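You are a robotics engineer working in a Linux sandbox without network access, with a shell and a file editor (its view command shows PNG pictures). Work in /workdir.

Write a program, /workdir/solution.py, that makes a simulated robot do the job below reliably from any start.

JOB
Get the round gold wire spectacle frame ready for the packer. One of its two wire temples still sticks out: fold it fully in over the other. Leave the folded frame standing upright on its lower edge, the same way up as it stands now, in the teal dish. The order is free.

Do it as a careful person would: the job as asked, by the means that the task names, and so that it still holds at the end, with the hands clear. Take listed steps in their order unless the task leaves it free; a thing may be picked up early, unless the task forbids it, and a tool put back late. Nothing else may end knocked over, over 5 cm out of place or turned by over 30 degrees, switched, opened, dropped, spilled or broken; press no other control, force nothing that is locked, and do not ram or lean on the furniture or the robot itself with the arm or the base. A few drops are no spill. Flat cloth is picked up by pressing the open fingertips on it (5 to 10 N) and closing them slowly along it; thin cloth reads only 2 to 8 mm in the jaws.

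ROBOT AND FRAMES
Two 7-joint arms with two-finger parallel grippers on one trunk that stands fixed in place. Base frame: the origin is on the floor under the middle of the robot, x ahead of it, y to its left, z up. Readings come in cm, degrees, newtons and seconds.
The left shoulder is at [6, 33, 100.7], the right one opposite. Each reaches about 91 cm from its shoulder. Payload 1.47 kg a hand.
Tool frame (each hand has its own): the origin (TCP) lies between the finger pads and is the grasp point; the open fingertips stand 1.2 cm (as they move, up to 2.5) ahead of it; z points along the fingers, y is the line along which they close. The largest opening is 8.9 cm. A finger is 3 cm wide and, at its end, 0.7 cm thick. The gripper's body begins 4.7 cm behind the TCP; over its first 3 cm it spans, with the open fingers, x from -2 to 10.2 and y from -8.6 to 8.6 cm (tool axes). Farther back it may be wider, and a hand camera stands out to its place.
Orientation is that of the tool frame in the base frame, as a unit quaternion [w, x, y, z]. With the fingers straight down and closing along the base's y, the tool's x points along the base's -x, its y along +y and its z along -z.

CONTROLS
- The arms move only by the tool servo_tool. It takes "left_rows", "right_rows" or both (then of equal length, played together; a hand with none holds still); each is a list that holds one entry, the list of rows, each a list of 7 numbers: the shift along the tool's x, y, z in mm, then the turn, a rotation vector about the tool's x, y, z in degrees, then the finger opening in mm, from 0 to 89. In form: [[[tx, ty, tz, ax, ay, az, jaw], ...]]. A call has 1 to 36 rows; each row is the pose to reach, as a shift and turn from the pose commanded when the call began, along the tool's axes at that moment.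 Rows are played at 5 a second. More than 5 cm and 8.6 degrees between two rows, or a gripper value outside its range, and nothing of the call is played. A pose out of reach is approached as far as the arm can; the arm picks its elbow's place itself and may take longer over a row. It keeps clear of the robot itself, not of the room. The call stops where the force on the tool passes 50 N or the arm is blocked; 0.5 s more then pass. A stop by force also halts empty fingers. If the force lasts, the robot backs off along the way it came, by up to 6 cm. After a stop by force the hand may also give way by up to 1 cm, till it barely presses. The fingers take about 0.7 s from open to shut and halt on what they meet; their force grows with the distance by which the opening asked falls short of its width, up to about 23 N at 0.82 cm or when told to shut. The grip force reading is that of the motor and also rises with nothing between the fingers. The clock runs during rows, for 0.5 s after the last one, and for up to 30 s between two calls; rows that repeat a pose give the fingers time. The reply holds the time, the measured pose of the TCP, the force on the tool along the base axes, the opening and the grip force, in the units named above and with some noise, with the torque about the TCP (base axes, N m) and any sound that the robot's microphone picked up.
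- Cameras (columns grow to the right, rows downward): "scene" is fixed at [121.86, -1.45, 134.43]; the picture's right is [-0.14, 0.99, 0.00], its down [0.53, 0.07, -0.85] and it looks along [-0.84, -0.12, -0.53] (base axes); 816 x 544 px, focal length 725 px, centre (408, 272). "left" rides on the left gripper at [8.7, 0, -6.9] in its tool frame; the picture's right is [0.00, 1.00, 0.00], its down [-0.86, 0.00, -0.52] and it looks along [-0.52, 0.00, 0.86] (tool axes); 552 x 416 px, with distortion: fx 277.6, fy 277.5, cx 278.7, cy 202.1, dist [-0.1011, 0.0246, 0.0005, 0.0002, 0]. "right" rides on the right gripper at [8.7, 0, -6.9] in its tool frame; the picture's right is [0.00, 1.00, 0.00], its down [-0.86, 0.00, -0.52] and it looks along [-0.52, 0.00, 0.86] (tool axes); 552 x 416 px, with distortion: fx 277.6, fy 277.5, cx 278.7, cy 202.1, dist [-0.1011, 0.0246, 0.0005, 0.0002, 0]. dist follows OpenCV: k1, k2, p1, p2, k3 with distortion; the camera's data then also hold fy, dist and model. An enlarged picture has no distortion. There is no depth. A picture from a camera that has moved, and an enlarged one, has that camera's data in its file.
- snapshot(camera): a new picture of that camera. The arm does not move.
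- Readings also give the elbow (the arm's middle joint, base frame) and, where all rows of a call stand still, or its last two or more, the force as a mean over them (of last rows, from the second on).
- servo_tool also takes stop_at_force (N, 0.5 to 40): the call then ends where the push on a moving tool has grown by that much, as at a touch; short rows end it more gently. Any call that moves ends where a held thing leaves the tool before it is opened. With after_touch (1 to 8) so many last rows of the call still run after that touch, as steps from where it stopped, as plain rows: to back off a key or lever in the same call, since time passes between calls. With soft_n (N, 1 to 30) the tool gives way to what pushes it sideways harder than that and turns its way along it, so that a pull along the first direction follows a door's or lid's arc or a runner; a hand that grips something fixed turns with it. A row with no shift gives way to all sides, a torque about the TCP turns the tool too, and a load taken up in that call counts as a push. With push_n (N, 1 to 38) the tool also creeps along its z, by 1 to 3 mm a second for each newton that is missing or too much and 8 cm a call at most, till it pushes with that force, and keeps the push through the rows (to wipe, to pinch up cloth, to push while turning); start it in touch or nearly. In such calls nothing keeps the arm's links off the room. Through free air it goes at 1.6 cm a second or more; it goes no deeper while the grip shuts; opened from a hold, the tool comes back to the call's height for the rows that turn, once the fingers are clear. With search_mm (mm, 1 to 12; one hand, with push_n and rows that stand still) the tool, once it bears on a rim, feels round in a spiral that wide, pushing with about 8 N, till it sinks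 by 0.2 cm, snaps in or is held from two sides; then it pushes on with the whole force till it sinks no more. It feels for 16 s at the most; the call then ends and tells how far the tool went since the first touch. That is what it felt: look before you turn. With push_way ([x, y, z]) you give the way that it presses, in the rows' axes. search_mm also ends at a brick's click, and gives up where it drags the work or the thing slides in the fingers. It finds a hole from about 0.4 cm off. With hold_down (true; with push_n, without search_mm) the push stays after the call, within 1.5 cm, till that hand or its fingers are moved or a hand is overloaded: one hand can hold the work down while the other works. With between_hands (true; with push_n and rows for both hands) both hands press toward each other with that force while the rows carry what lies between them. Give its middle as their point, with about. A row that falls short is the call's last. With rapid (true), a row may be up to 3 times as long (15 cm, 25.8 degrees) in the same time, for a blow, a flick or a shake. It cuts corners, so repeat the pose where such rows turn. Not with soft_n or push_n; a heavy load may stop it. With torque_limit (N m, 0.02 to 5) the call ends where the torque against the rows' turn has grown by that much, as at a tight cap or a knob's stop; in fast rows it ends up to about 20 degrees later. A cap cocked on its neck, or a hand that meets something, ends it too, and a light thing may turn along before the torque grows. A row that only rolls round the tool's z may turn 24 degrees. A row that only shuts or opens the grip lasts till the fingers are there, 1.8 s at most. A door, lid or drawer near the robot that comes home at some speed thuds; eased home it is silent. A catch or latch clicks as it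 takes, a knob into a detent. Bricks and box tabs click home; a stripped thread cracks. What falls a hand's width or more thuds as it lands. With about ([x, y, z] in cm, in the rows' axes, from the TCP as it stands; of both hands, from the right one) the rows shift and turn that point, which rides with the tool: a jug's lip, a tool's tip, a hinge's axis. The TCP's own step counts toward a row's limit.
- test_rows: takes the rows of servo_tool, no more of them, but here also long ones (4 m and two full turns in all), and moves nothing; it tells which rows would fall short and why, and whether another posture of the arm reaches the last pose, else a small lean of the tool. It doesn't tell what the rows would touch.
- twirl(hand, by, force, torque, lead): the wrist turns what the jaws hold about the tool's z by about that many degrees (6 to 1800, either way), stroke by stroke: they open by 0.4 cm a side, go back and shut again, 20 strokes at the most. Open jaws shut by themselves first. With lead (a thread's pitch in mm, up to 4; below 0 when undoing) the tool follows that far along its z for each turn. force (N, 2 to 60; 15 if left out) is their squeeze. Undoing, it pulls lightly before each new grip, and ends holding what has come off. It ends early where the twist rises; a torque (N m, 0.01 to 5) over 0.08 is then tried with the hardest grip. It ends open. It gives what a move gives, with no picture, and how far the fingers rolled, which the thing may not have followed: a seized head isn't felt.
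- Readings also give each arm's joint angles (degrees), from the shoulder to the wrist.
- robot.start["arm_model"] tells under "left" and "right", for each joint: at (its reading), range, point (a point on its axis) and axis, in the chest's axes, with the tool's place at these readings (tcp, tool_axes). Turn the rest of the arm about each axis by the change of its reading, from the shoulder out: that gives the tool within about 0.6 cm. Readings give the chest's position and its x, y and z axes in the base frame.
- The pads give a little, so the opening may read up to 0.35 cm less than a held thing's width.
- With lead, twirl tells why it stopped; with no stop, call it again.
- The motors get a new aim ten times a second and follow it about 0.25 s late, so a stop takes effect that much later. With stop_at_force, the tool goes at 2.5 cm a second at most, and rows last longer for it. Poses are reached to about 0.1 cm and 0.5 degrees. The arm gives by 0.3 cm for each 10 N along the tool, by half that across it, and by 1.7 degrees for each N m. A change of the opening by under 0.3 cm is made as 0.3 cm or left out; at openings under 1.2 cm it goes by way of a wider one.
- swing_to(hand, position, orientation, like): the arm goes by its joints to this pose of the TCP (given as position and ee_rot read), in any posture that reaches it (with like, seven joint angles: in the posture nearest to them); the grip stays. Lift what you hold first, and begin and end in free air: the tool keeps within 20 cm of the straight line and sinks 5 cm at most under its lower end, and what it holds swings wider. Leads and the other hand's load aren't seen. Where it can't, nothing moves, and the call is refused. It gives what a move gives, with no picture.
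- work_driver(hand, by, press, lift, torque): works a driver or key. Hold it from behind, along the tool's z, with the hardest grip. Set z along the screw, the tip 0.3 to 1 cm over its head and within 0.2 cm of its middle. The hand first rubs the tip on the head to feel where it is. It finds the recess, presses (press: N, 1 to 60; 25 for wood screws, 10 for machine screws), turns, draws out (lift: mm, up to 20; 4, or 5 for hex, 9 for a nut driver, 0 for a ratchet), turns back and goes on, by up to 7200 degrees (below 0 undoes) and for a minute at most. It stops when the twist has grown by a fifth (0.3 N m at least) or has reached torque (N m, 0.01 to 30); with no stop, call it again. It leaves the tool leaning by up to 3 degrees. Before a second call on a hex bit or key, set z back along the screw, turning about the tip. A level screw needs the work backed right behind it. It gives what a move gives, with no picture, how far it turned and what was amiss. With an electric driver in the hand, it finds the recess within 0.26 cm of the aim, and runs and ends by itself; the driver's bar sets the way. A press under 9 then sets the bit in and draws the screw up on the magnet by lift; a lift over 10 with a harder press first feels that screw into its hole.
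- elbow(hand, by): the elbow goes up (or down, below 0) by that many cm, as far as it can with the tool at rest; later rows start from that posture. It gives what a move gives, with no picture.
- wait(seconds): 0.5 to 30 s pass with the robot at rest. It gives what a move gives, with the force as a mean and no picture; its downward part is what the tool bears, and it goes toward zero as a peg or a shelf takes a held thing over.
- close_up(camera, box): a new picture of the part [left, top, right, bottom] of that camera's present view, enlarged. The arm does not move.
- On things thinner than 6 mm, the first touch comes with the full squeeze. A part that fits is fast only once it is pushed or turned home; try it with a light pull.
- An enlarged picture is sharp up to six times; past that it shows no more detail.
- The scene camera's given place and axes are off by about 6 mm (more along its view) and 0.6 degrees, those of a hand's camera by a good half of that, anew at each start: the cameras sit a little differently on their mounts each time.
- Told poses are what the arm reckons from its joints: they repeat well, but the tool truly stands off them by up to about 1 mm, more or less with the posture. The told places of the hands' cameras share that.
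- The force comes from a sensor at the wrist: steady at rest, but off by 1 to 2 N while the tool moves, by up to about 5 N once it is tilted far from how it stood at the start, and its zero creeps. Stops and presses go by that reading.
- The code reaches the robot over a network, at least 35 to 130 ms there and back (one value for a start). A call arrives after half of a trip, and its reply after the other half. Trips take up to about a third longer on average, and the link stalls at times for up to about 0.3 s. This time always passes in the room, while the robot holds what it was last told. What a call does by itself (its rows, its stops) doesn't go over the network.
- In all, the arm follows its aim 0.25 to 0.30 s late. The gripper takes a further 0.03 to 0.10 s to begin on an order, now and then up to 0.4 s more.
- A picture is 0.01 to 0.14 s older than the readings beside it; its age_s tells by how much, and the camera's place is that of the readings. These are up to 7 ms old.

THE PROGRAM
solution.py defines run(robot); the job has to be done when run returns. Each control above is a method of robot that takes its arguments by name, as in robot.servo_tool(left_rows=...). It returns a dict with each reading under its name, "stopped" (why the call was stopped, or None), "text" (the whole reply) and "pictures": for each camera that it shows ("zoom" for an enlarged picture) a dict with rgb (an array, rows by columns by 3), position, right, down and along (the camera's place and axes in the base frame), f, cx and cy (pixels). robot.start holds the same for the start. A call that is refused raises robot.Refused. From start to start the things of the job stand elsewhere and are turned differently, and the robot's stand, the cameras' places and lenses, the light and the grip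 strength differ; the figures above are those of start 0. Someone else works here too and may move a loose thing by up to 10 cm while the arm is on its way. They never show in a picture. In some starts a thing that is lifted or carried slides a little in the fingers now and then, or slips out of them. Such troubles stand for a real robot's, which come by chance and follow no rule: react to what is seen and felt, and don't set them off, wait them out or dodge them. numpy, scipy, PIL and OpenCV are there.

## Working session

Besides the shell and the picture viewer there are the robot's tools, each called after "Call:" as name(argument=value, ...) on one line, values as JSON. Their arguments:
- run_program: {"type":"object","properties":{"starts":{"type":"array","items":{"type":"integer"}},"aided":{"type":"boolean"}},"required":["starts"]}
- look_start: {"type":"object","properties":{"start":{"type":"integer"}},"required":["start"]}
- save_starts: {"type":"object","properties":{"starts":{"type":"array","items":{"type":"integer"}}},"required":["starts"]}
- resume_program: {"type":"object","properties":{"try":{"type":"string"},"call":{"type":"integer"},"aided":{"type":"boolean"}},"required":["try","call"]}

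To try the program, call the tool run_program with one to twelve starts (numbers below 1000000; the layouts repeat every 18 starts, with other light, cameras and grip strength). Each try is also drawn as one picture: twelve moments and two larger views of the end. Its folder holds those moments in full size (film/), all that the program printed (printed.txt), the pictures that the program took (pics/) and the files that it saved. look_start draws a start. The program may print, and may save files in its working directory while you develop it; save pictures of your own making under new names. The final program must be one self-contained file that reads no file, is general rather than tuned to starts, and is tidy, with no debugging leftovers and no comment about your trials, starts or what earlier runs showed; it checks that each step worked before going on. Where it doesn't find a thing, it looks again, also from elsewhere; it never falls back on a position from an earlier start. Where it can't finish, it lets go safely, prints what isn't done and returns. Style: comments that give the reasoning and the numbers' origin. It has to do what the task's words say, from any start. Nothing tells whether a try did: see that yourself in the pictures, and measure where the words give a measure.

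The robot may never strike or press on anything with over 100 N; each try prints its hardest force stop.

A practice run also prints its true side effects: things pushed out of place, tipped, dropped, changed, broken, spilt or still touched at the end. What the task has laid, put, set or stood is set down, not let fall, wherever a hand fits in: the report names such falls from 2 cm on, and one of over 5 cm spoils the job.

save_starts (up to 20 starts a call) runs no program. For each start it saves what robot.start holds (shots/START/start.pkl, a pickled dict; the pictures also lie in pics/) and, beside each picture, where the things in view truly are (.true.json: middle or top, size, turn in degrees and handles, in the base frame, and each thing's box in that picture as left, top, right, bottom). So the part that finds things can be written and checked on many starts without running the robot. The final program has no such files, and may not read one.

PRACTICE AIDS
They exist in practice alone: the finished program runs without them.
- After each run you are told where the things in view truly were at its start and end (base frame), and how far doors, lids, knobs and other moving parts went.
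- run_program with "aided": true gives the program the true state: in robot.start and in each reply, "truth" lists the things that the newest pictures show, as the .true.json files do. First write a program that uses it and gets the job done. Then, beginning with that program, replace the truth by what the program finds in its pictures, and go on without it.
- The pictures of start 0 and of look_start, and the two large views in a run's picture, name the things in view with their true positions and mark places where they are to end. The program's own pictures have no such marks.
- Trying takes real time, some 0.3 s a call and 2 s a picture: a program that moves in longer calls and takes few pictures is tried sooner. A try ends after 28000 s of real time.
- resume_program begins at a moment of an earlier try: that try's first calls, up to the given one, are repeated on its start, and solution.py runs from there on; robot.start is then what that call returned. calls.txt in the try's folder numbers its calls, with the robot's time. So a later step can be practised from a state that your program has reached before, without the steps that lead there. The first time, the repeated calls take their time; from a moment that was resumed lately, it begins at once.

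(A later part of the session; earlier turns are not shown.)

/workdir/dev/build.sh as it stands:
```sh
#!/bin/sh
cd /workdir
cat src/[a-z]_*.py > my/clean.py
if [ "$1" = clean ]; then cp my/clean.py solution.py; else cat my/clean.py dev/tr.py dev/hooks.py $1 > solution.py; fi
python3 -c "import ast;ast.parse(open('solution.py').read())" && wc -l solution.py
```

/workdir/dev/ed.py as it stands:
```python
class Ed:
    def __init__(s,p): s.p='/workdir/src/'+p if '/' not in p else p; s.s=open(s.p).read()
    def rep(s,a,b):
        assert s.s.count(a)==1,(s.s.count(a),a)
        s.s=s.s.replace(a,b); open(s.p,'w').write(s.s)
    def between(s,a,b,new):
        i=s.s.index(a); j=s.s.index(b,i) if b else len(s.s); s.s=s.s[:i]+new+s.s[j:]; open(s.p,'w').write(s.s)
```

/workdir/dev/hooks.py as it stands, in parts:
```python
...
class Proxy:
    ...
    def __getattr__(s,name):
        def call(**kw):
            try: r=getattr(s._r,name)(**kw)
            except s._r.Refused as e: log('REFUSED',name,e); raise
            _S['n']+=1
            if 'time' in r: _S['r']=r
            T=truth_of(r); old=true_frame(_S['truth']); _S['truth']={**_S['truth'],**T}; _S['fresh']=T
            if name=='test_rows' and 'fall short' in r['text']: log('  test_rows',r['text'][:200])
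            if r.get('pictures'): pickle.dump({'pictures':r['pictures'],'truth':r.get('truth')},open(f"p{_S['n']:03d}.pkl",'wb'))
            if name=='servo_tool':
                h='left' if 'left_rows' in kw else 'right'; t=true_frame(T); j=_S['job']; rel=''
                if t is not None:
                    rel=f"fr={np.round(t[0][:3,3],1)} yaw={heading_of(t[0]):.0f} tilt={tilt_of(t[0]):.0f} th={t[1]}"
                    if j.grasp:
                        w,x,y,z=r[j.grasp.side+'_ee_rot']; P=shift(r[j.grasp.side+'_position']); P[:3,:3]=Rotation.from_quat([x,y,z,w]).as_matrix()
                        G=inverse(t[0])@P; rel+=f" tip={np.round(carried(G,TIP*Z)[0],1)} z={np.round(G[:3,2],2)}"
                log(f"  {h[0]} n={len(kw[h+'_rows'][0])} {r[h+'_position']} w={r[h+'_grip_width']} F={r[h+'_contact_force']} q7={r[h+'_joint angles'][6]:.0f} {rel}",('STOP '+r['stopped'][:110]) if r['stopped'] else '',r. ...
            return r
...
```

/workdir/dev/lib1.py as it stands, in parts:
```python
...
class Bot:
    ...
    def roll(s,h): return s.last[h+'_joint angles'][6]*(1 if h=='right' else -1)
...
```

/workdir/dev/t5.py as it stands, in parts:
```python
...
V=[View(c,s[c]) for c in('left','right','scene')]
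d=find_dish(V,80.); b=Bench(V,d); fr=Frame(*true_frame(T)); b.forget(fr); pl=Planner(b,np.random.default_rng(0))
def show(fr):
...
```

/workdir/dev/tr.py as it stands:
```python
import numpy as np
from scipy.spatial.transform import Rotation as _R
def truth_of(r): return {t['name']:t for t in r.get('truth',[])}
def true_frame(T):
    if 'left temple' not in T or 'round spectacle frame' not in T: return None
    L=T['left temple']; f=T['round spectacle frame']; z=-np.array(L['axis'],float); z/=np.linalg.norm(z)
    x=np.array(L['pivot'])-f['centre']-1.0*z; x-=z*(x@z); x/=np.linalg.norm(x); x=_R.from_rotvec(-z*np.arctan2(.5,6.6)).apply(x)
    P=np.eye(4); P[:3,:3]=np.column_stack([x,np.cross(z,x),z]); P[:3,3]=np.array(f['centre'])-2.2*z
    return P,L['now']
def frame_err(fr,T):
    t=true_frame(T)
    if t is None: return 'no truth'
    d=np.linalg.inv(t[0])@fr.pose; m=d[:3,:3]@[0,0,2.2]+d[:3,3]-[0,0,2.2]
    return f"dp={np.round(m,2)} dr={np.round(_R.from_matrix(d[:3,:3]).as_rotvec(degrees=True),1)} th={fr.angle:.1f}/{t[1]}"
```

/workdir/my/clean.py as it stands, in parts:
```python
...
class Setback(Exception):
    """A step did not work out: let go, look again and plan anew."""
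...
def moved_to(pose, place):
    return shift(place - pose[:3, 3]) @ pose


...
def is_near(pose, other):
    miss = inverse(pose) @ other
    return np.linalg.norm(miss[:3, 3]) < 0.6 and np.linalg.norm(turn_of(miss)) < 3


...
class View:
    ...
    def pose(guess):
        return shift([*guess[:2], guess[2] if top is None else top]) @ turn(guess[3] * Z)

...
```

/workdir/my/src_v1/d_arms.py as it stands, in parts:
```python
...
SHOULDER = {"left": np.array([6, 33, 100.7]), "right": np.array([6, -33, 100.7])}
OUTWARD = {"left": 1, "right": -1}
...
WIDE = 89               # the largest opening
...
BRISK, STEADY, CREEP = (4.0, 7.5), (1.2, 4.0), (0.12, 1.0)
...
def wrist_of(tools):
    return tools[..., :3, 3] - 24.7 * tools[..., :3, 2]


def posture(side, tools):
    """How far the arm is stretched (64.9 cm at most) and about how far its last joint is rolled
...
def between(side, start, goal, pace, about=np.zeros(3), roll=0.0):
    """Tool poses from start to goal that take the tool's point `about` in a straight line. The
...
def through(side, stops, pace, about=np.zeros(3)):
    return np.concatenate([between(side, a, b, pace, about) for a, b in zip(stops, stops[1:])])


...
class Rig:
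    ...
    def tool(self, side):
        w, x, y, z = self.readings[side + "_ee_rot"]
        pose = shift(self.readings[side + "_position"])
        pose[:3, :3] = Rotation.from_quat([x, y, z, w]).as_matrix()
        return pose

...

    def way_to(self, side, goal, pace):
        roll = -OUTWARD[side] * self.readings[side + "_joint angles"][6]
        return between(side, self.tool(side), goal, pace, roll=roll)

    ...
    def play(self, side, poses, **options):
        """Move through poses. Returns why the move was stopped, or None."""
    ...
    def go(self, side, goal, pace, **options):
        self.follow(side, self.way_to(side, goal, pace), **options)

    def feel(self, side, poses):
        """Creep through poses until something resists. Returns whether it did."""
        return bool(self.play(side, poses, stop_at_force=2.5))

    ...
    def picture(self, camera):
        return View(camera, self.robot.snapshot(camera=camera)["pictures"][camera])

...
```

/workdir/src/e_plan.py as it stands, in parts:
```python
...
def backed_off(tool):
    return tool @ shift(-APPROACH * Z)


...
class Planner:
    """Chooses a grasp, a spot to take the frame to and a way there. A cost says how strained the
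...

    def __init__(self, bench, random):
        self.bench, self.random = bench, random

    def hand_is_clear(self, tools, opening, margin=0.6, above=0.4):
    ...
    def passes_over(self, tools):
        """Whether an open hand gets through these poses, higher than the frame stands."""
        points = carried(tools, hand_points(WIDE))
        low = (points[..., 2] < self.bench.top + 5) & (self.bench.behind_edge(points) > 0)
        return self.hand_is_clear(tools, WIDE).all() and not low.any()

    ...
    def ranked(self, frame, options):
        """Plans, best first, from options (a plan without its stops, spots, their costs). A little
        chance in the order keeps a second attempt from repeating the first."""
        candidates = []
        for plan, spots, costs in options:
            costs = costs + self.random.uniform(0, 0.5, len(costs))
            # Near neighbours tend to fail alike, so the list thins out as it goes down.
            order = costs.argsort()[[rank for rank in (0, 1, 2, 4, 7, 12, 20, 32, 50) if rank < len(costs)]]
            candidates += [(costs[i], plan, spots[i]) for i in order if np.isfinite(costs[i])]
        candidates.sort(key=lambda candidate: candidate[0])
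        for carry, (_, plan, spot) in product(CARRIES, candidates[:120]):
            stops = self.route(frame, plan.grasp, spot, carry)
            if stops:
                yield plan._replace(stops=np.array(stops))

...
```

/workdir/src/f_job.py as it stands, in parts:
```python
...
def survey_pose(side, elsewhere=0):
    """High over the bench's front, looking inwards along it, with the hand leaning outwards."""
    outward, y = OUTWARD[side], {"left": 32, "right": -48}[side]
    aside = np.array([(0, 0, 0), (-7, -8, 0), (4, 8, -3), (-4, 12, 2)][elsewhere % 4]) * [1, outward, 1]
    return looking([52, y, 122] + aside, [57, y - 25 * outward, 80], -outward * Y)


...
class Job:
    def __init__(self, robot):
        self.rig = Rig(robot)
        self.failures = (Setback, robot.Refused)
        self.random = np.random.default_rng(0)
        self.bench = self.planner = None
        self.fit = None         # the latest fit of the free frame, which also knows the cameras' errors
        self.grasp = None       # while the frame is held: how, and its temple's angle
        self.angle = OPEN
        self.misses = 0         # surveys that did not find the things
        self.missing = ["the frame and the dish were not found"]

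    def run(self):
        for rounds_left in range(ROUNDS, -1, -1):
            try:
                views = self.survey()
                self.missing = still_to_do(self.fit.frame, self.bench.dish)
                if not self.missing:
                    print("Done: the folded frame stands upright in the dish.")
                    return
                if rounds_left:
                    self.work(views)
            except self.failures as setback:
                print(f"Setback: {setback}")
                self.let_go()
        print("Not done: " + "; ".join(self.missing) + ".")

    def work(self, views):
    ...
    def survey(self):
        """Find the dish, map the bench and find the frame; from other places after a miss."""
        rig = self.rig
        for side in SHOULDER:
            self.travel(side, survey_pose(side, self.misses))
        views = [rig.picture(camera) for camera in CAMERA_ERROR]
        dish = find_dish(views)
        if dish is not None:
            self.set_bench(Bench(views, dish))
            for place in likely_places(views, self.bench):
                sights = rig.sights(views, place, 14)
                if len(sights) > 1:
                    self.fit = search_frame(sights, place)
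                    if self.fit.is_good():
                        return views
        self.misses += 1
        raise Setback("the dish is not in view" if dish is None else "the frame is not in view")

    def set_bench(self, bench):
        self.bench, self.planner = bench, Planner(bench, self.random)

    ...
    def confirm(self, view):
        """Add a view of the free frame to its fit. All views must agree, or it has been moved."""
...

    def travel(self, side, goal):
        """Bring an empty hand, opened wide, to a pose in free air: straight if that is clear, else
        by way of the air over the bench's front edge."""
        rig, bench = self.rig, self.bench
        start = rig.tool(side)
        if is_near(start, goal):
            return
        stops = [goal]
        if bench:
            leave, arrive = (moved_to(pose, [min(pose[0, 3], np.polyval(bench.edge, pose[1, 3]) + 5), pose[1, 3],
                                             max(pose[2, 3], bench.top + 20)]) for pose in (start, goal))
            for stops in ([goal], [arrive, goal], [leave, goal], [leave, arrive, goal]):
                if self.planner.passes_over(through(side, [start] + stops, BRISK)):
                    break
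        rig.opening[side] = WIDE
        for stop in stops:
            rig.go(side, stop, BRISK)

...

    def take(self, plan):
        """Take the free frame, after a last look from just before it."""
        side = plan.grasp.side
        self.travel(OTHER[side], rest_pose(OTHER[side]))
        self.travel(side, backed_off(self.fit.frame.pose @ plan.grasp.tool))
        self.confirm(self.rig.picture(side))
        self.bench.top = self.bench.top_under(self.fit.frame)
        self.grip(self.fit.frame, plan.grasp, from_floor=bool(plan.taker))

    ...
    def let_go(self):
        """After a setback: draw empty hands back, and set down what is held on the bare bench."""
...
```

```bash
cd /workdir; sed -n 1,75p runs/013_start53/log.txt | cut -c1-215 | grep -v PUT_DISH
```

```text
[   5.0 #1]   l n=21 [53.27, 30.04, 111.19] w=8.89 F=[-0.6, 0.3, -0.2] q7=-125 fr=[ 59.9 -20.4  80. ] yaw=142 tilt=77 th=90.0  
[   9.9 #2]   r n=21 [53.28, -45.99, 111.11] w=8.89 F=[0.0, -0.1, -0.3] q7=-108 fr=[ 59.9 -20.4  80. ] yaw=142 tilt=77 th=90.0  
[   9.9 #8] IS_GOOD True dp=[-0.34 -0.    0.07] dr=[0.  0.3 0.6] th=90.0/90.0 [('l', 0.9, 0.99), ('r', 0.9, 1.0), ('s', 0.93, 0.99)]
[   9.9 #8] SURVEY dish err [ 0.1 -0.  -0.3] todo ['the temple is not folded in', 'the frame is not in the dish', 'the frame is not upright'] th=90.0 tilt=77.3
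[   9.9 #8] WORK
[  13.7 #9]   l n=5 [40.25, 35.98, 111.09] w=8.89 F=[-0.7, 0.0, -0.2] q7=-129 fr=[ 59.9 -20.4  80. ] yaw=142 tilt=77 th=90.0  
[  17.9 #10]   r n=18 [45.66, -25.38, 102.86] w=8.89 F=[0.0, 0.3, -0.5] q7=-6 fr=[ 59.9 -20.4  80. ] yaw=142 tilt=77 th=90.0  
[  17.9 #12] IS_GOOD True dp=[-0.09 -0.07  0.07] dr=[0.  0.3 0.5] th=90.0/90.0 [('l', 0.9, 0.99), ('r', 0.9, 1.0), ('s', 0.93, 0.99), ('r', 0.91, 1.0)]
[  17.9 #13] CHOOSE right lens+1 tilt4 flip+1 open58 c0.3 [] folds=False taker=left lens-1 tilt-15 flip+1 open31 c0.0 [] stops=3 to [ 62.7 -22.5  91.9] yaw -15
[  17.9 #13] TAKE
[  28.0 #14]   r n=26 [56.03, -20.05, 90.2] w=8.89 F=[-0.1, 0.5, 0.0] q7=-128 fr=[ 59.9 -20.4  80. ] yaw=142 tilt=77 th=90.0  
[  28.0 #16] IS_GOOD True dp=[-0.04  0.01 -0.01] dr=[-0.1  0.3  0.7] th=90.1/90.0 [('l', 0.9, 0.99), ('r', 0.91, 1.0), ('s', 0.92, 0.99), ('r', 0.9, 1.0), ('r', 0.9, 0.99)]
[  28.0 #16] GRIP
[  29.3 #17]   r n=2 [55.92, -19.92, 90.04] w=5.8 F=[-0.3, 0.2, -0.1] q7=-127 fr=[ 59.9 -20.4  80. ] yaw=142 tilt=77 th=90.0  
[  33.0 #18]   r n=7 [55.97, -19.98, 83.02] w=5.8 F=[-0.5, 0.3, 0.6] q7=-127 fr=[ 59.9 -20.4  80. ] yaw=142 tilt=77 th=90.0  
[  35.6 #19]   r n=12 [56.0, -19.88, 82.17] w=5.8 F=[-0.4, -0.4, 0.7] q7=-127 fr=[ 59.9 -20.4  80. ] yaw=142 tilt=77 th=90.0 STOP stopped in row 10 (right hand): the force on the tool changed by as much as was asked
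[  36.8 #20]   r n=2 [56.02, -19.89, 82.27] w=5.8 F=[0.0, 0.2, -0.1] q7=-127 fr=[ 59.9 -20.4  80. ] yaw=142 tilt=77 th=90.0  
[  38.7 #21]   r n=6 [56.02, -19.88, 82.39] w=4.32 F=[-1.6, 2.0, 2.3] q7=-127 fr=[ 59.9 -20.4  79.9] yaw=141 tilt=76 th=90.0  
[  38.7 #21] HAND_OVER
[  38.7 #21] CARRY
[  46.4 #22]   r n=35 [62.24, -18.5, 96.4] w=4.25 F=[-0.6, 0.1, -0.2] q7=-64 fr=[ 62.4 -22.2  93.6] yaw=71 tilt=59 th=90.0 tip=[3.4 0.7 1.8] z=[-0.04  0.95 -0.3 ]  
[  52.7 #23]   r n=28 [66.04, -22.96, 94.88] w=4.25 F=[-0.1, 0.2, 0.2] q7=-7 fr=[ 62.6 -22.4  91.8] yaw=-17 tilt=40 th=90.0 tip=[3.4 0.7 1.8] z=[-0.03  0.95 -0.31]  
[  52.7 #29] IS_GOOD True dp=[ 0.08 -0.04 -0.02] dr=[0.5 0.1 0.3] th=89.9/90.0 [('l', 0.87, 1.0), ('r', 0.89, 0.83), ('s', 0.18, 0.93)]
[  58.7 #30]   l n=22 [58.66, -13.33, 100.87] w=8.89 F=[-0.1, 0.0, -0.3] q7=2 fr=[ 62.6 -22.5  91.8] yaw=-17 tilt=40 th=90.0 tip=[3.4 0.7 1.9] z=[-0.03  0.95 -0.31]  
[  58.7 #36] IS_GOOD False dp=[ 0.04  0.02 -0.08] dr=[ 0.1 -0.1  0.8] th=90.3/90.0 [('l', 0.79, 0.65), ('r', 0.89, 0.83), ('s', 0.18, 0.95)]
[  58.7 #36] GRIP
[  60.6 #37]   l n=2 [58.7, -13.38, 101.05] w=3.02 F=[-0.4, -0.3, 0.0] q7=1 fr=[ 62.6 -22.5  91.8] yaw=-17 tilt=40 th=90.0 tip=[3.4 0.7 1.9] z=[-0.03  0.95 -0.31]  
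[  64.3 #38]   l n=7 [59.05, -18.08, 95.77] w=3.02 F=[-0.6, -0.1, 0.2] q7=2 fr=[ 62.6 -22.5  91.8] yaw=-17 tilt=40 th=90.0 tip=[3.4 0.7 1.9] z=[-0.03  0.95 -0.31]  
[  66.4 #39]   l n=6 [59.06, -18.04, 95.76] w=1.04 F=[-0.1, 0.9, 0.0] q7=2 fr=[ 62.6 -22.5  91.8] yaw=-17 tilt=40 th=90.0 tip=[3.4 0.7 1.9] z=[-0.03  0.95 -0.31]  
[  67.7 #40]   r n=2 [66.02, -23.02, 94.94] w=5.8 F=[-0.4, -0.2, -0.4] q7=-7 fr=[ 62.6 -22.5  91.9] yaw=-16 tilt=40 th=90.0 tip=[-4.   0.   2.6] z=[ 0.26  0.01 -0.97]  
[  69.7 #41]   r n=7 [65.2, -26.61, 100.88] w=5.8 F=[-0.5, 0.3, -0.6] q7=-5 fr=[ 62.6 -22.5  91.9] yaw=-16 tilt=40 th=90.0 tip=[-4.   0.   2.6] z=[ 0.26  0.01 -0.97]  
[  69.7 #47] IS_GOOD True dp=[ 0.02  0.01 -0.11] dr=[0.3 0.3 0.3] th=90.0/90.0 [('l', 0.81, 0.72), ('r', 0.76, 0.79), ('s', 0.4, 0.98)]
[  69.7 #47] BRING_OVER_BENCH
[  76.4 #48]   r n=26 [40.18, -51.99, 110.95] w=8.89 F=[-0.2, 0.5, -0.2] q7=-148 fr=[ 62.6 -22.5  91.8] yaw=-17 tilt=40 th=90.0 tip=[-4.  -0.1  2.6] z=[ 0.26  0.01 -0.97]  
[  76.4 #49] CHOOSE left lens-1 tilt-15 flip+1 open31 c0.0 [] folds=False taker=None stops=4 to [ 63.1 -15.   83.2] yaw -30
[  76.4 #49] CARRY
[  81.3 #50]   l n=20 [59.04, -12.59, 88.34] w=1.04 F=[-0.1, -0.1, 0.2] q7=11 fr=[ 63.1 -15.2  83.2] yaw=-28 tilt=4 th=88.9 tip=[-4.1  0.2  2.8] z=[ 0.25  0.06 -0.97]  
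[  81.3 #56] IS_GOOD True dp=[ 0.01 -0.05  0.04] dr=[-0.2  0.4  1.2] th=89.3/88.9 [('l', 0.91, 0.84), ('r', 0.85, 0.99), ('s', 0.86, 0.98)]
[  81.3 #56] LOWER
[  83.9 #57]   l n=3 [58.93, -12.82, 86.37] w=1.04 F=[-0.3, 0.1, 0.4] q7=14 fr=[ 63.1 -15.   81.2] yaw=-29 tilt=1 th=88.9 tip=[-4.1  0.1  2.8] z=[ 0.25  0.06 -0.97]  
[  87.2 #58]   l n=25 [58.95, -12.79, 85.2] w=1.04 F=[0.2, -0.2, 0.5] q7=14 fr=[ 63.1 -15.   80. ] yaw=-29 tilt=1 th=88.9 tip=[-4.1  0.1  2.8] z=[ 0.24  0.07 -0.97] STOP stopped in row 13 (left hand): the force on t
[  87.2 #58] RELEASE
[  88.5 #59]   l n=2 [58.94, -12.79, 85.2] w=1.4 F=[-0.1, -0.1, 0.2] q7=14 fr=[ 63.1 -15.   80. ] yaw=-29 tilt=0 th=88.8  
[  91.5 #60]   l n=12 [57.16, -12.35, 91.97] w=1.4 F=[0.1, 0.0, 0.0] q7=15 fr=[ 63.1 -15.   80. ] yaw=-29 tilt=0 th=88.8  
[  93.0 #61]   l n=4 [57.14, -12.34, 99.93] w=8.89 F=[-0.2, -0.3, 0.3] q7=14 fr=[ 63.1 -15.   80. ] yaw=-29 tilt=0 th=88.8  
[  96.9 #62]   l n=16 [53.23, 30.04, 111.1] w=8.89 F=[-0.9, 0.0, 0.0] q7=-126 fr=[ 63.1 -15.   80. ] yaw=-29 tilt=0 th=88.8  
[  98.0 #63]   l n=2 [53.32, 30.01, 111.09] w=8.89 F=[-0.8, 0.1, -0.4] q7=-126 fr=[ 63.1 -15.   80. ] yaw=-29 tilt=0 th=88.8  
[  99.1 #64]   r n=2 [40.19, -51.96, 110.94] w=8.89 F=[-0.1, -0.3, -0.7] q7=-148 fr=[ 63.1 -15.   80. ] yaw=-29 tilt=0 th=88.8  
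[ 100.8 #65]   r n=5 [53.3, -45.95, 111.1] w=8.89 F=[-0.5, 0.5, -0.8] q7=-134 fr=[ 63.1 -15.   80. ] yaw=-29 tilt=0 th=88.8  
[ 101.8 #66]   r n=2 [53.28, -46.08, 111.21] w=8.89 F=[-0.3, -0.2, -0.6] q7=-133 fr=[ 63.1 -15.   80. ] yaw=-29 tilt=0 th=88.8  
[ 101.8 #72] IS_GOOD True dp=[ 0.25 -0.07 -0.04] dr=[-0.2  0.  -0. ] th=88.9/88.8 [('l', 0.99, 0.99), ('r', 0.99, 1.0), ('s', 1.0, 0.97)]
[ 101.8 #72] SURVEY dish err [ 0.1  0.  -0.4] todo ['the temple is not folded in', 'the frame is not in the dish'] th=88.9 tilt=0.2
[ 101.8 #72] WORK
[ 105.2 #73]   l n=5 [40.25, 35.94, 111.21] w=8.89 F=[-0.9, 0.1, -0.3] q7=-125 fr=[ 63.1 -15.   80. ] yaw=-29 tilt=0 th=88.8  
[ 109.5 #74]   r n=18 [50.8, -17.9, 102.52] w=8.89 F=[-0.5, 0.0, -0.2] q7=-7 fr=[ 63.1 -15.   80. ] yaw=-29 tilt=0 th=88.8  
[ 109.5 #76] IS_GOOD True dp=[-0.01 -0.09  0.03] dr=[-0.3  0.1  0.1] th=89.0/88.8 [('l', 0.99, 0.99), ('r', 0.99, 1.0), ('s', 1.0, 0.97), ('r', 0.98, 0.99)]
[ 109.5 #77] CHOOSE left lens-1 tilt-45 flip+1 open30 c2.7 [(20, 1), (30, 1), (37, 1)] folds=True taker=None stops=4 to [ 60.3 -15.   83.2] yaw -75
[ 109.5 #77] TAKE
[ 118.0 #78]   r n=18 [40.31, -52.03, 111.23] w=8.89 F=[-0.1, 0.1, -0.3] q7=-121 fr=[ 63.1 -15.   80. ] yaw=-29 tilt=0 th=88.8  
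[ 121.9 #79]   l n=15 [53.58, -9.69, 89.37] w=8.89 F=[-0.3, 0.8, 0.7] q7=-125 fr=[ 63.1 -15.   80. ] yaw=-29 tilt=0 th=88.8  
[ 121.9 #81] IS_GOOD True dp=[-0.01 -0.08  0.09] dr=[-0.3 -0.  -0. ] th=88.8/88.8 [('l', 0.99, 0.99), ('r', 0.99, 1.0), ('s', 1.0, 0.97), ('r', 0.98, 0.99), ('l', 1.0, 0.99)]
[ 121.9 #81] GRIP
[ 123.8 #82]   l n=2 [53.43, -9.62, 89.36] w=2.95 F=[-0.1, 0.3, 0.4] q7=-125 fr=[ 63.1 -15.   80. ] yaw=-29 tilt=0 th=88.8  
[ 127.5 #83]   l n=7 [57.8, -12.04, 84.35] w=2.95 F=[-0.6, 0.4, 0.1] q7=-124 fr=[ 63.1 -15.   80. ] yaw=-29 tilt=0 th=88.8  
[ 129.6 #84]   l n=6 [57.79, -12.03, 84.36] w=0.97 F=[-0.6, 0.4, 0.3] q7=-124 fr=[ 63.2 -15.   80.1] yaw=-26 tilt=2 th=89.9  
[ 129.6 #84] CARRY
[ 133.3 #85]   l n=17 [58.52, -9.33, 87.62] w=0.97 F=[-0.6, -0.1, -0.7] q7=-175 fr=[ 60.7 -15.   83.2] yaw=-67 tilt=3 th=89.9 tip=[-4.3  0.1  2.7] z=[ 0.71  0.04 -0.71]  
[ 133.3 #85] SETBACK the left hand did not arrive: out of reach
[ 133.3 #85] LET_GO
```

View /workdir/runs/013_start53/film.png

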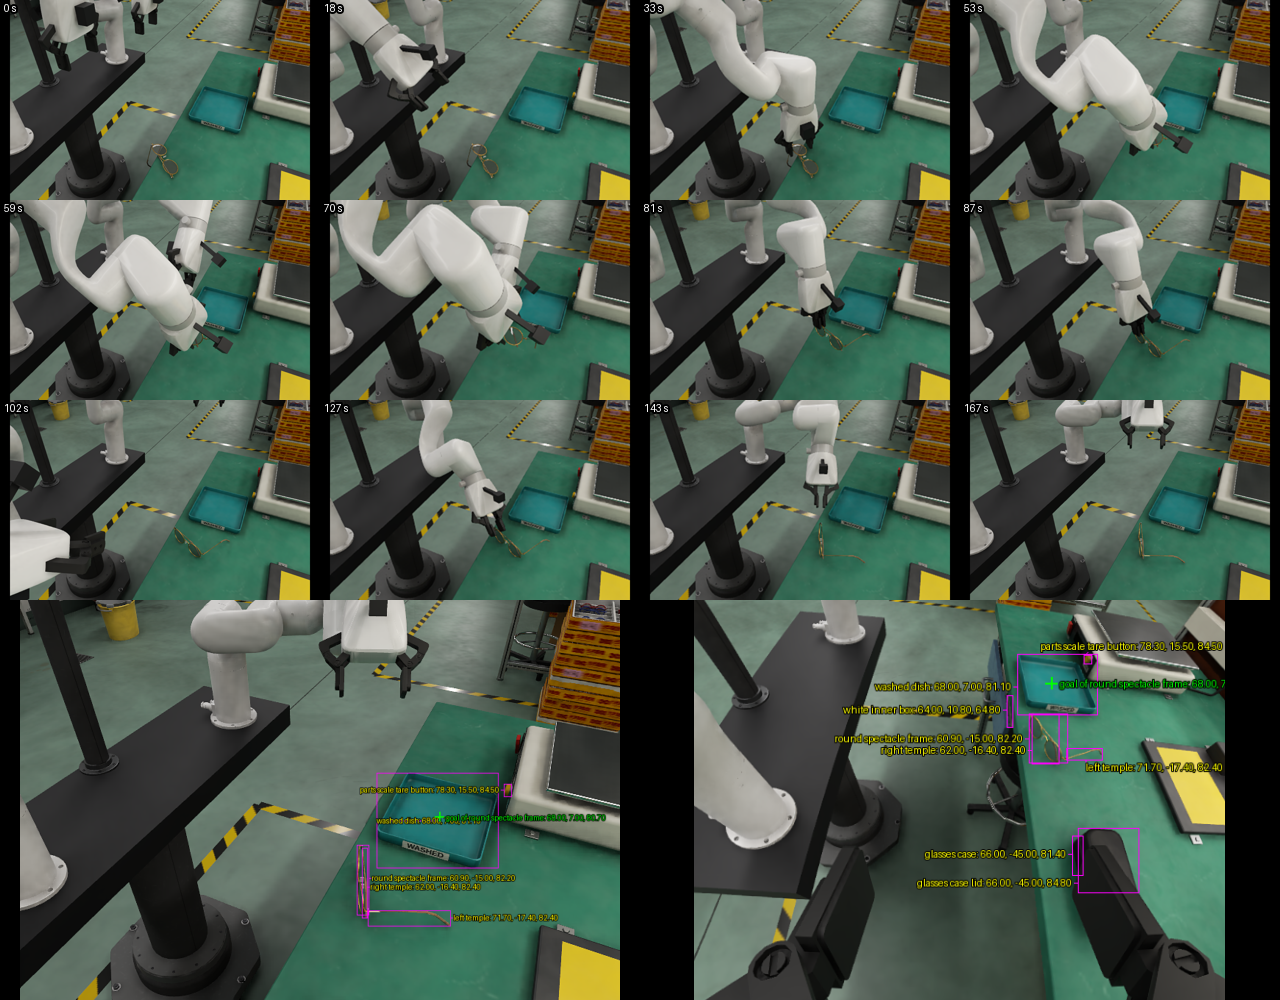

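```bash
cd /workdir; sed -n 76,110p runs/013_start53/log.txt | cut -c1-130 | grep -v PUT_DISH; sed -n 75,87p runs/013_start53/calls.txt | cut -c1-250; ls runs/013_start53 | grep -v pkl; python3 -c "
import pickle;s=pickle.load(open('shots/35/start.pkl','rb'))
for h in ('left','right'):
  for j in s['arm_model'][h]['joints'] if isinstance(s['arm_model'][h],dict) and 'joints' in s['arm_model'][h] else [s['arm_model'][h]]: print(j)
"; grep -h "  l n=.*w=8.8" runs/011_start41/log.txt | cut -c1-110 | head
```

```text
[ 133.3 #85] BRING_OVER_BENCH
[ 133.3 #86] CHOOSE left lens-1 tilt-45 flip+1 open30 c2.7 [(20, 1), (30, 1), (37, 1)] folds=False taker=None stops=1 to [ 60.7 -1
[ 133.3 #86] CARRY
[ 133.3 #86] LOWER
[ 135.2 #87]   l n=3 [58.52, -9.39, 85.67] w=0.97 F=[-0.1, 0.2, 0.0] q7=-175 fr=[ 60.6 -15.   81.2] yaw=-66 tilt=4 th=89.9 tip=[-4
[ 138.4 #88]   l n=26 [58.57, -9.36, 84.46] w=0.97 F=[-0.9, 0.2, 0.8] q7=-175 fr=[ 60.9 -15.1  80.1] yaw=-66 tilt=2 th=90.0 tip=[-
[ 138.4 #88] RELEASE
[ 139.7 #89]   l n=2 [58.51, -9.29, 84.47] w=1.4 F=[-0.6, 0.1, 0.1] q7=-174 fr=[ 60.9 -15.   80. ] yaw=-66 tilt=0 th=90.0  
[ 142.7 #90]   l n=12 [56.63, -4.77, 89.46] w=1.4 F=[-0.4, 0.0, -0.3] q7=-172 fr=[ 60.9 -15.   80. ] yaw=-66 tilt=0 th=90.0  
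[ 144.2 #91]   l n=4 [56.65, -4.79, 100.06] w=8.89 F=[-0.3, -0.1, 0.0] q7=-175 fr=[ 60.9 -15.   80. ] yaw=-66 tilt=0 th=90.0  
[ 145.1 #92]   l n=11 [56.68, -4.75, 100.06] w=8.89 F=[-0.1, -0.2, 0.2] q7=-175 fr=[ 60.9 -15.   80. ] yaw=-66 tilt=0 th=90.0  
[ 145.1 #92] SETBACK the left hand did not arrive: out of reach
[ 145.1 #92] LET_GO
[ 147.1 #93]   l n=7 [54.75, -0.26, 105.04] w=8.89 F=[-0.2, -0.2, 0.2] q7=-174 fr=[ 60.9 -15.   80. ] yaw=-66 tilt=0 th=90.0  
[ 148.2 #94]   l n=2 [54.75, -0.26, 105.04] w=8.89 F=[-0.1, -0.2, 0.2] q7=-174 fr=[ 60.9 -15.   80. ] yaw=-66 tilt=0 th=90.0  
[ 149.1 #95]   l n=9 [54.72, 1.22, 105.27] w=8.89 F=[-0.2, 0.4, 0.4] q7=-176 fr=[ 60.9 -15.   80. ] yaw=-66 tilt=0 th=90.0  
[ 149.1 #95] SETBACK the left hand did not arrive: out of reach
[ 149.1 #95] LET_GO
[ 150.1 #96]   l n=2 [54.69, 1.19, 105.28] w=8.89 F=[-0.4, 0.1, 0.1] q7=-175 fr=[ 60.9 -15.   80. ] yaw=-66 tilt=0 th=90.0  
[ 151.0 #97]   l n=9 [54.72, 1.3, 105.29] w=8.89 F=[-0.6, -0.2, 0.3] q7=-176 fr=[ 60.9 -15.   80. ] yaw=-66 tilt=0 th=90.0  
[ 151.0 #97] SETBACK the left hand did not arrive: out of reach
[ 151.0 #97] LET_GO
[ 152.1 #98]   l n=2 [54.73, 1.3, 105.3] w=8.89 F=[-0.6, -0.3, 0.3] q7=-176 fr=[ 60.9 -15.   80. ] yaw=-66 tilt=0 th=90.0  
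[ 152.9 #99]   l n=9 [54.56, 2.03, 105.29] w=8.89 F=[-0.6, 0.2, -0.2] q7=-175 fr=[ 60.9 -15.   80. ] yaw=-66 tilt=0 th=90.0  
[ 152.9 #99] SETBACK the left hand did not arrive: out of reach
[ 152.9 #99] LET_GO
[ 154.0 #100]   l n=2 [54.58, 2.05, 105.28] w=8.89 F=[-0.7, 0.2, -0.2] q7=-175 fr=[ 60.9 -15.   80. ] yaw=-66 tilt=0 th=90.0  
[ 154.9 #101]   l n=9 [54.55, 2.36, 105.34] w=8.89 F=[-0.2, 0.5, -0.1] q7=-175 fr=[ 60.9 -15.   80. ] yaw=-66 tilt=0 th=90.0  
[ 154.9 #101] SETBACK the left hand did not arrive: out of reach
[ 154.9 #101] LET_GO
[ 155.9 #102]   l n=2 [54.54, 2.34, 105.34] w=8.89 F=[-0.3, 0.3, -0.2] q7=-175 fr=[ 60.9 -15.   80. ] yaw=-66 tilt=0 th=90.0  
[ 156.8 #103]   l n=9 [54.52, 2.43, 105.35] w=8.89 F=[-0.4, 0.2, 0.2] q7=-175 fr=[ 60.9 -15.   80. ] yaw=-66 tilt=0 th=90.0  
[ 156.8 #103] SETBACK the left hand did not arrive: out of reach
[ 156.8 #103] LET_GO
[ 157.9 #104]   l n=2 [54.51, 2.42, 105.35] w=8.89 F=[-0.2, 0.3, 0.1] q7=-175 fr=[ 60.9 -15.   80. ] yaw=-66 tilt=0 th=90.0  
75 109.7 s snapshot
76 109.8 s close_up
77 113.8 s test_rows
78 118.0 s servo_tool
79 121.9 s servo_tool
80 122.0 s snapshot
81 122.1 s close_up
82 123.8 s servo_tool
83 127.5 s servo_tool
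84 129.6 s servo_tool
85 133.3 s servo_tool
86 133.5 s test_rows
87 135.2 s servo_tool
calls.txt
film
film.png
log.txt
pics
printed.txt
solution.py
{'at': [27.79, -0.79, 5.3, 105.69, 0.22, 75.2, -147.19], 'range': [[-175.0, 175.0], [-116.0, 118.0], [-175.0, 175.0], [-3.0, 181.0], [-175.0, 175.0], [-95.0, 178.0], [-175.0, 175.0]], 'point': [[6.0, 33.0, 0.0], [6.0, 33.0, 0.0], [5.64, 33.19, 29.3], [10.04, 30.32, 29.37], [39.44, 11.16, 28.05], [39.44, 11.16, 28.05], [45.78, 7.01, 18.34]], 'axis': [[0.0, 0.0, -1.0], [0.4663, 0.8846, 0.0], [0.0122, -0.0064, -0.9999], [0.546, 0.8378, 0.0013], [-0.8098, 0.5274, 0.2572], [0.5452, 0.8383, -0.0024], [0.0028, 0.0011, 1.0]], 'slides': [False, False, False, False, False, False, False], 'tcp': [45.74, 6.99, 3.36], 'tool_axes': [[-1.0, 0.0041, 0.0028], [0.0041, 1.0, -0.0011], [-0.0028, -0.0011, -1.0]]}
{'at': [63.43, -30.82, -50.04, 120.66, -23.4, 81.1, -158.37], 'range': [[-175.0, 175.0], [-116.0, 118.0], [-175.0, 175.0], [-3.0, 181.0], [-175.0, 175.0], [-95.0, 178.0], [-175.0, 175.0]], 'point': [[6.0, -33.0, 0.0], [6.0, -33.0, 0.0], [-0.72, -46.43, 25.16], [4.18, -45.64, 26.89], [37.8, -35.66, 28.61], [37.8, -35.66, 28.61], [44.87, -32.87, 18.91]], 'axis': [[0.0, 0.0, 1.0], [-0.8944, 0.4474, 0.0], [-0.2292, -0.4582, 0.8588], [-0.28, 0.876, 0.3927], [0.9188, 0.363, -0.1548], [-0.3674, 0.9301, 0.0003], [-0.0001, 0.0003, -1.0]], 'slides': [False, False, False, False, False, False, False], 'tcp': [44.87, -32.86, 3.93], 'tool_axes': [[-1.0, 0.0013, 0.0001], [0.0013, 1.0, 0.0003], [-0.0001, 0.0003, -1.0]]}
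[   4.8 #1]   l n=21 [53.31, 30.06, 111.1] w=8.88 F=[1.7, -1.2, -0.4] q7=-125 fr=[ 59.9 -14.   80. ] yaw=-22 t
[  12.7 #9]   l n=3 [46.46, 30.03, 111.11] w=8.88 F=[1.5, -1.2, -0.2] q7=-125 fr=[ 59.9 -14.   80. ] yaw=-22 t
[  14.1 #10]   l n=4 [40.28, 36.08, 111.13] w=8.88 F=[1.8, -1.2, -0.3] q7=-129 fr=[ 59.9 -14.   80. ] yaw=-22 
[  15.1 #11]   l n=2 [40.31, 36.05, 111.13] w=8.88 F=[1.8, -1.2, 0.0] q7=-129 fr=[ 59.9 -14.   80. ] yaw=-22 t
[  35.0 #25]   l n=2 [40.34, 36.01, 111.18] w=8.88 F=[1.5, -1.2, -0.3] q7=-129 fr=[ 59.9 -14.   80. ] yaw=-22 
[  38.4 #26]   l n=14 [45.95, -9.92, 99.77] w=8.88 F=[0.1, -0.9, -0.5] q7=-3 fr=[ 59.9 -14.   80. ] yaw=-22 ti
[  39.8 #27]   l n=4 [49.58, -9.77, 89.03] w=8.88 F=[0.1, -0.9, -0.5] q7=-14 fr=[ 59.9 -14.   80. ] yaw=-22 ti
[ 118.9 #87]   l n=4 [46.03, 22.22, 99.65] w=8.88 F=[0.8, -0.6, -0.4] q7=-118 fr=[53.  11.9 80.4] yaw=-71 tilt
[ 120.9 #88]   l n=7 [46.15, 30.15, 111.11] w=8.88 F=[1.4, -1.0, -0.1] q7=-130 fr=[53.  11.9 80.4] yaw=-71 til
[ 122.2 #89]   l n=3 [53.33, 29.87, 111.13] w=8.88 F=[1.4, -0.8, -0.1] q7=-121 fr=[53.  11.9 80.4] yaw=-71 til
```

```bash
cd /workdir; dev/edit <<'EOF'
from ed import Ed
e=Ed('/workdir/dev/hooks.py')
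e.rep("""q7={r[h+'_joint angles'][6]:.0f} {rel}""","""q={' '.join(str(round(a)) for a in r[h+'_joint angles'])} {rel}""")
e.rep("""F={r[h+'_contact_force']}""","""F={np.linalg.norm(r[h+'_contact_force']):.0f}""")
e.rep("r['stopped'][:110]","r['stopped'][:20]+r['stopped'][32:70]")
e.rep("if name=='servo_tool':","if name in('servo_tool','swing_to','elbow'):")
e.rep("h='left' if 'left_rows' in kw else 'right';","h=kw.get('hand') or ('left' if 'left_rows' in kw else 'right');")
e.rep("n={len(kw[h+'_rows'][0])}","n={len(kw[h+'_rows'][0]) if name=='servo_tool' else name}")
EOF
dev/build.sh
```

```text
1330 solution.py
```

Call:
resume_program(try="013_start53", call=66, aided=true)

```text
start 53: the program ran to its end; ended at 168 s after 48 calls; force stops 0; side effects: none; picture: runs/014_start53/film.png
truly, at the start (base frame, cm): left temple middle [52.0, -19.6, 72.0], turned to 90.0 degrees (shut 8.0, open 90.0); round spectacle frame middle [58.6, -22.1, 80.5], turned 142.0 degrees; washed dish middle [68.0, 7.0, 81.1], turned 0.0 degrees; right temple middle [57.0, -21.2, 80.1], turned to -0.0 degrees (shut 0.0, open 90.0); glasses case lid middle [66.0, -45.0, 84.8], turned to -0.0 degrees (shut 0.0, open 100.0)
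truly, at the end (base frame, cm): left temple middle [71.6, -14.9, 82.4], turned to 90.0 degrees (shut 8.0, open 90.0); round spectacle frame middle [60.8, -12.4, 82.2], turned -67.0 degrees; washed dish middle [68.0, 7.0, 81.1], turned 0.0 degrees; right temple middle [62.0, -13.9, 82.4], turned to 0.0 degrees (shut 0.0, open 90.0); parts scale tare button middle [78.3, 15.5, 84.5], slid to -0.0 (shut 0.0, open 0.4); glasses case lid middle [66.0, -45.0, 84.8], turned to -0.0 degrees (shut 0.0, open 100.0); glasses case middle [66.0, -45.0, 81.4], turned -90.0 degrees; white inner box middle [64.0, 10.8, 64.8], turned -90.0 degrees; parts scale power switch middle [78.2, 35.0, 83.5], turned to -0.0 degrees (shut 0.0, open 20.0)
truly, parts that move: left temple turns from 8 (shut) to 90 (open) degrees: 90 at the start, 88.8 to 90 on the way, 90 at the end; right temple turns from 0 (shut) to 90 (open) degrees: -0 at the start, -0 to 0.8 on the way, 0 at the end; glasses case lid turns from 0 (shut) to 100 (open) degrees: -0 at the start, -0 to -0 on the way, -0 at the end; parts scale power switch turns from 0 (shut) to 20 (open) degrees: -0 at the start, -0 to -0 on the way, -0 at the end; parts scale tare button slides from 0 (shut) to 4 (open) mm: -0 at the start, -0 to -0 on the way, -0 at the end; bar code reader power switch turns from 0 (shut) to 20 (open) degrees: -0 at the start, -0 to -0 on the way, -0 at the end; packing bench left drawer slides from 0 (shut) to 340 (open) mm: 0 at the start, 0 to 0 on the way, 0 at the end
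Setback: the left hand did not arrive: out of reach
Setback: the left hand did not arrive: out of reach
Setback: the left hand did not arrive: out of reach
Setback: the left hand did not arrive: out of reach
Setback: the left hand did not arrive: out of reach
Setback: the left hand did not arrive: out of reach
Setback: the left hand did not arrive: out of reach
Setback: the left hand did not arrive: out of reach
Setback: the left hand did not arrive: out of reach
Setback: the left hand did not arrive: out of reach
Setback: the left hand did not arrive: out of reach
Setback: the left hand did not arrive: out of reach
Setback: the left hand did not arrive: out of reach
Not done: the temple is not folded in; the frame is not in the dish.
```

```bash
cd /workdir; grep -E "  [lr] n=|CHOOSE" runs/014_start53/log.txt | cut -c1-110 | head -12; cat runs/014_start53/calls.txt | tail -3; grep -n "def \|class " dev/env.py | head -20
```

```text
[ 105.3 #7]   l n=5 [40.32, 36.01, 111.17] w=8.89 F=1 q=18 -17 -50 120 42 100 -125 fr=[ 63.1 -15.   80. ] yaw=
[ 109.6 #8]   r n=18 [50.76, -17.81, 102.49] w=8.89 F=1 q=-20 -31 48 152 46 5 -7 fr=[ 63.1 -15.   80. ] yaw=-2
[ 109.6 #11] CHOOSE left lens-1 tilt-45 flip+1 open30 c2.7 [(20, 1), (30, 1), (37, 1)] folds=True taker=None s
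[ 118.0 #12]   r n=18 [40.28, -52.05, 111.22] w=8.89 F=0 q=67 -33 -102 94 23 109 -120 fr=[ 63.1 -15.   80. ] y
[ 121.9 #13]   l n=15 [53.75, -9.62, 89.27] w=8.89 F=1 q=65 32 -17 94 147 -16 -126 fr=[ 63.1 -15.   80. ] yaw=
[ 123.8 #16]   l n=2 [53.41, -9.68, 89.24] w=2.95 F=1 q=66 32 -17 94 147 -16 -125 fr=[ 63.1 -15.   80. ] yaw=-
[ 127.5 #17]   l n=7 [57.81, -12.03, 84.26] w=2.95 F=1 q=58 45 -11 81 144 -16 -124 fr=[ 63.1 -15.   80. ] yaw=
[ 129.6 #18]   l n=6 [57.79, -12.03, 84.23] w=0.97 F=1 q=58 45 -11 81 144 -16 -124 fr=[ 63.2 -14.9  80.1] yaw=
[ 133.4 #19]   l n=17 [58.57, -6.69, 87.45] w=0.97 F=0 q=-12 85 99 83 90 -54 -175 fr=[ 60.7 -12.4  83.1] yaw=-
[ 133.4 #20] CHOOSE left lens-1 tilt-45 flip+1 open30 c2.7 [(20, 1), (30, 1), (37, 1)] folds=False taker=None 
[ 135.3 #21]   l n=3 [58.48, -6.78, 85.5] w=0.97 F=0 q=-12 86 97 84 89 -52 -174 fr=[ 60.6 -12.4  81.2] yaw=-67
[ 138.6 #22]   l n=25 [58.52, -6.75, 84.31] w=0.97 F=1 q=-13 87 96 84 89 -52 -175 fr=[ 60.8 -12.5  80.1] yaw=-
112 165.7 s servo_tool
113 166.8 s servo_tool
114 167.7 s servo_tool
2:def ray(s,u,v):
5:def hit(s,u,v,ax,val):
```

```bash
cd /workdir; dev/edit <<'EOF'
from ed import Ed
e=Ed('d_arms.py')
e.rep('''    def way_to(self''','''    def is_twisted(self, side):
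        """Whether the wrist has passed its stretched position on the wrong side. Its two rolling
        joints are then half a turn off, and soon at their stops."""
        return abs(self.readings[side + "_joint angles"][4]) > 100

    def way_to(self''')
e.rep('''    def feel(self''','''    def swing(self, side, goal):
        """Go by the joints, into the usual posture: elbow up and wrist untwisted."""
        x, y, _ = wrist_of(goal) - SHOULDER[side]
        first, last = -OUTWARD[side] * np.array([np.degrees(np.arctan2(y, x)), posture(side, goal)[1]])
        self.readings = self.robot.swing_to(
            hand=side, position=goal[:3, 3].tolist(), like=[float(first), 0, 0, 110, 0, 50, float(last)],
            orientation=np.roll(Rotation.from_matrix(goal[:3, :3]).as_quat(), 1).tolist())

    def feel(self''')
e=Ed('e_plan.py')
e.rep('''    def __init__(self, bench, random):
        self.bench, self.random = bench, random
''','''    def __init__(self, bench, setbacks):
        self.bench = bench
        # Each setback adds chance to the choice, to keep the next attempt from repeating it.
        self.random, self.chance = np.random.default_rng(setbacks), 0.5 + min(setbacks, 5)
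''')
e.rep('''"""Plans, best first, from options (a plan without its stops, spots, their costs). A little
        chance in the order keeps a second attempt from repeating the first."""''','''"""Plans, best first, from options: a plan without its stops, spots, and their costs."""''')
e.rep('''costs = costs + self.random.uniform(0, 0.5, len(costs))''','''costs = costs + self.chance * (self.random.random() + self.random.random(len(costs))) / 2''')
e=Ed('f_job.py')
e.rep('''        self.random = np.random.default_rng(0)
''','')
e.rep('''        self.misses = 0         # surveys that did not find the things
''','''        self.setbacks = 0
''')
e.rep('''                self.let_go()
''','''                self.let_go()
                self.setbacks += 1
''')
e.rep("survey_pose(side, self.misses)","survey_pose(side, self.setbacks)")
e.rep("from other places after a miss","from other places after a setback")
e.rep('''        self.misses += 1
''','')
e.rep("Planner(bench, self.random)","Planner(bench, self.setbacks)")
e.between('    def travel(','    def take(','''    def aloft(self, pose):
        """The nearest pose in the free air over the bench's front edge, or before it."""
        x, y, z = pose[:3, 3]
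        if not self.bench:
            return pose
        return moved_to(pose, [min(x, np.polyval(self.bench.edge, y) + 5), y, max(z, self.bench.top + 20)])

    def travel(self, side, goal):
        """Bring an empty hand, opened wide, to a pose in free air: straight if that is clear, else
        by way of the air over the bench's front edge."""
        rig, start = self.rig, self.rig.tool(side)
        if is_near(start, goal):
            return
        leave, arrive = self.aloft(start), self.aloft(goal)
        for stops in ([goal], [arrive, goal], [leave, goal], [leave, arrive, goal]):
            if not self.bench or self.planner.passes_over(through(side, [start] + stops, BRISK)):
                break
        rig.opening[side] = WIDE
        for stop in stops:
            if rig.play(side, rig.way_to(side, stop, BRISK)):
                raise Setback(f"the {side} hand has met something")
            if not is_near(rig.tool(side), stop):
                break
        if rig.is_twisted(side) or not is_near(rig.tool(side), goal):
            rig.play(side, rig.way_to(side, self.aloft(rig.tool(side)), BRISK))
            rig.swing(side, arrive)
            rig.go(side, goal, BRISK)

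    def reaches(self, plan, taking):
        """Whether the robot's own check of its reach lets a plan through."""
        side, stops = plan.grasp.side, plan.stops @ plan.grasp.tool
        stops = [self.rig.tool(side), *[backed_off(stops[0])] * taking, *stops]
        return self.rig.reaches(side, through(side, stops, BRISK))

    def choose(self, plans, taking=False):
        for plan in islice(plans, 25):
            if self.reaches(plan, taking):
                return plan
        raise Setback("no clear way to move the frame was found")

''')
e.rep('''        self.confirm(self.rig.picture(side))
''','''        if not self.reaches(plan, taking=False):
            raise Setback("the arm cannot go on from the posture that it has come in")
        self.confirm(self.rig.picture(side))
''')
EOF
sed -i 's/Planner(b,np.random.default_rng(0))/Planner(b,0)/' dev/t*.py; dev/build.sh
```

```text
1357 solution.py
```

Call:
resume_program(try="013_start53", call=66, aided=true)

```text
start 53: the program ran to its end; ended at 212 s after 84 calls; force stops 0; side effects: none; picture: runs/015_start53/film.png
truly, at the start (base frame, cm): left temple middle [52.0, -19.6, 72.0], turned to 90.0 degrees (shut 8.0, open 90.0); round spectacle frame middle [58.6, -22.1, 80.5], turned 142.0 degrees; washed dish middle [68.0, 7.0, 81.1], turned 0.0 degrees; right temple middle [57.0, -21.2, 80.1], turned to -0.0 degrees (shut 0.0, open 90.0); glasses case lid middle [66.0, -45.0, 84.8], turned to -0.0 degrees (shut 0.0, open 100.0)
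truly, at the end (base frame, cm): left temple middle [69.0, 8.6, 82.8], turned to 8.0 degrees (shut 8.0, open 90.0); round spectacle frame middle [67.7, 6.6, 82.6], turned -79.0 degrees; washed dish middle [68.0, 7.0, 81.1], turned 0.0 degrees; glasses case lid middle [66.0, -45.0, 84.8], turned to -0.0 degrees (shut 0.0, open 100.0); glasses case middle [66.0, -45.0, 81.4], turned -90.0 degrees; parts scale power switch middle [78.2, 35.0, 83.5], turned to -0.0 degrees (shut 0.0, open 20.0); parts scale tare button middle [78.3, 15.5, 84.5], slid to -0.0 (shut 0.0, open 0.4); right temple middle [68.5, 5.0, 82.8], turned to 0.0 degrees (shut 0.0, open 90.0)
truly, parts that move: left temple turns from 8 (shut) to 90 (open) degrees: 90 at the start, 8 to 90 on the way, 8 at the end; right temple turns from 0 (shut) to 90 (open) degrees: -0 at the start, -0 to -0 on the way, 0 at the end; glasses case lid turns from 0 (shut) to 100 (open) degrees: -0 at the start, -0 to -0 on the way, -0 at the end; parts scale power switch turns from 0 (shut) to 20 (open) degrees: -0 at the start, -0 to -0 on the way, -0 at the end; parts scale tare button slides from 0 (shut) to 4 (open) mm: -0 at the start, -0 to -0 on the way, -0 at the end; packing bench left drawer slides from 0 (shut) to 340 (open) mm: 0 at the start, 0 to 0 on the way, 0 at the end; bar code reader power switch turns from 0 (shut) to 20 (open) degrees: -0 at the start, -0 to -0 on the way, -0 at the end; parts scale pan slides from -1 (shut) to 12 (open) mm: -0 at the start, -0 to -0 on the way, -0 at the end
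Done: the folded frame stands upright in the dish.
```

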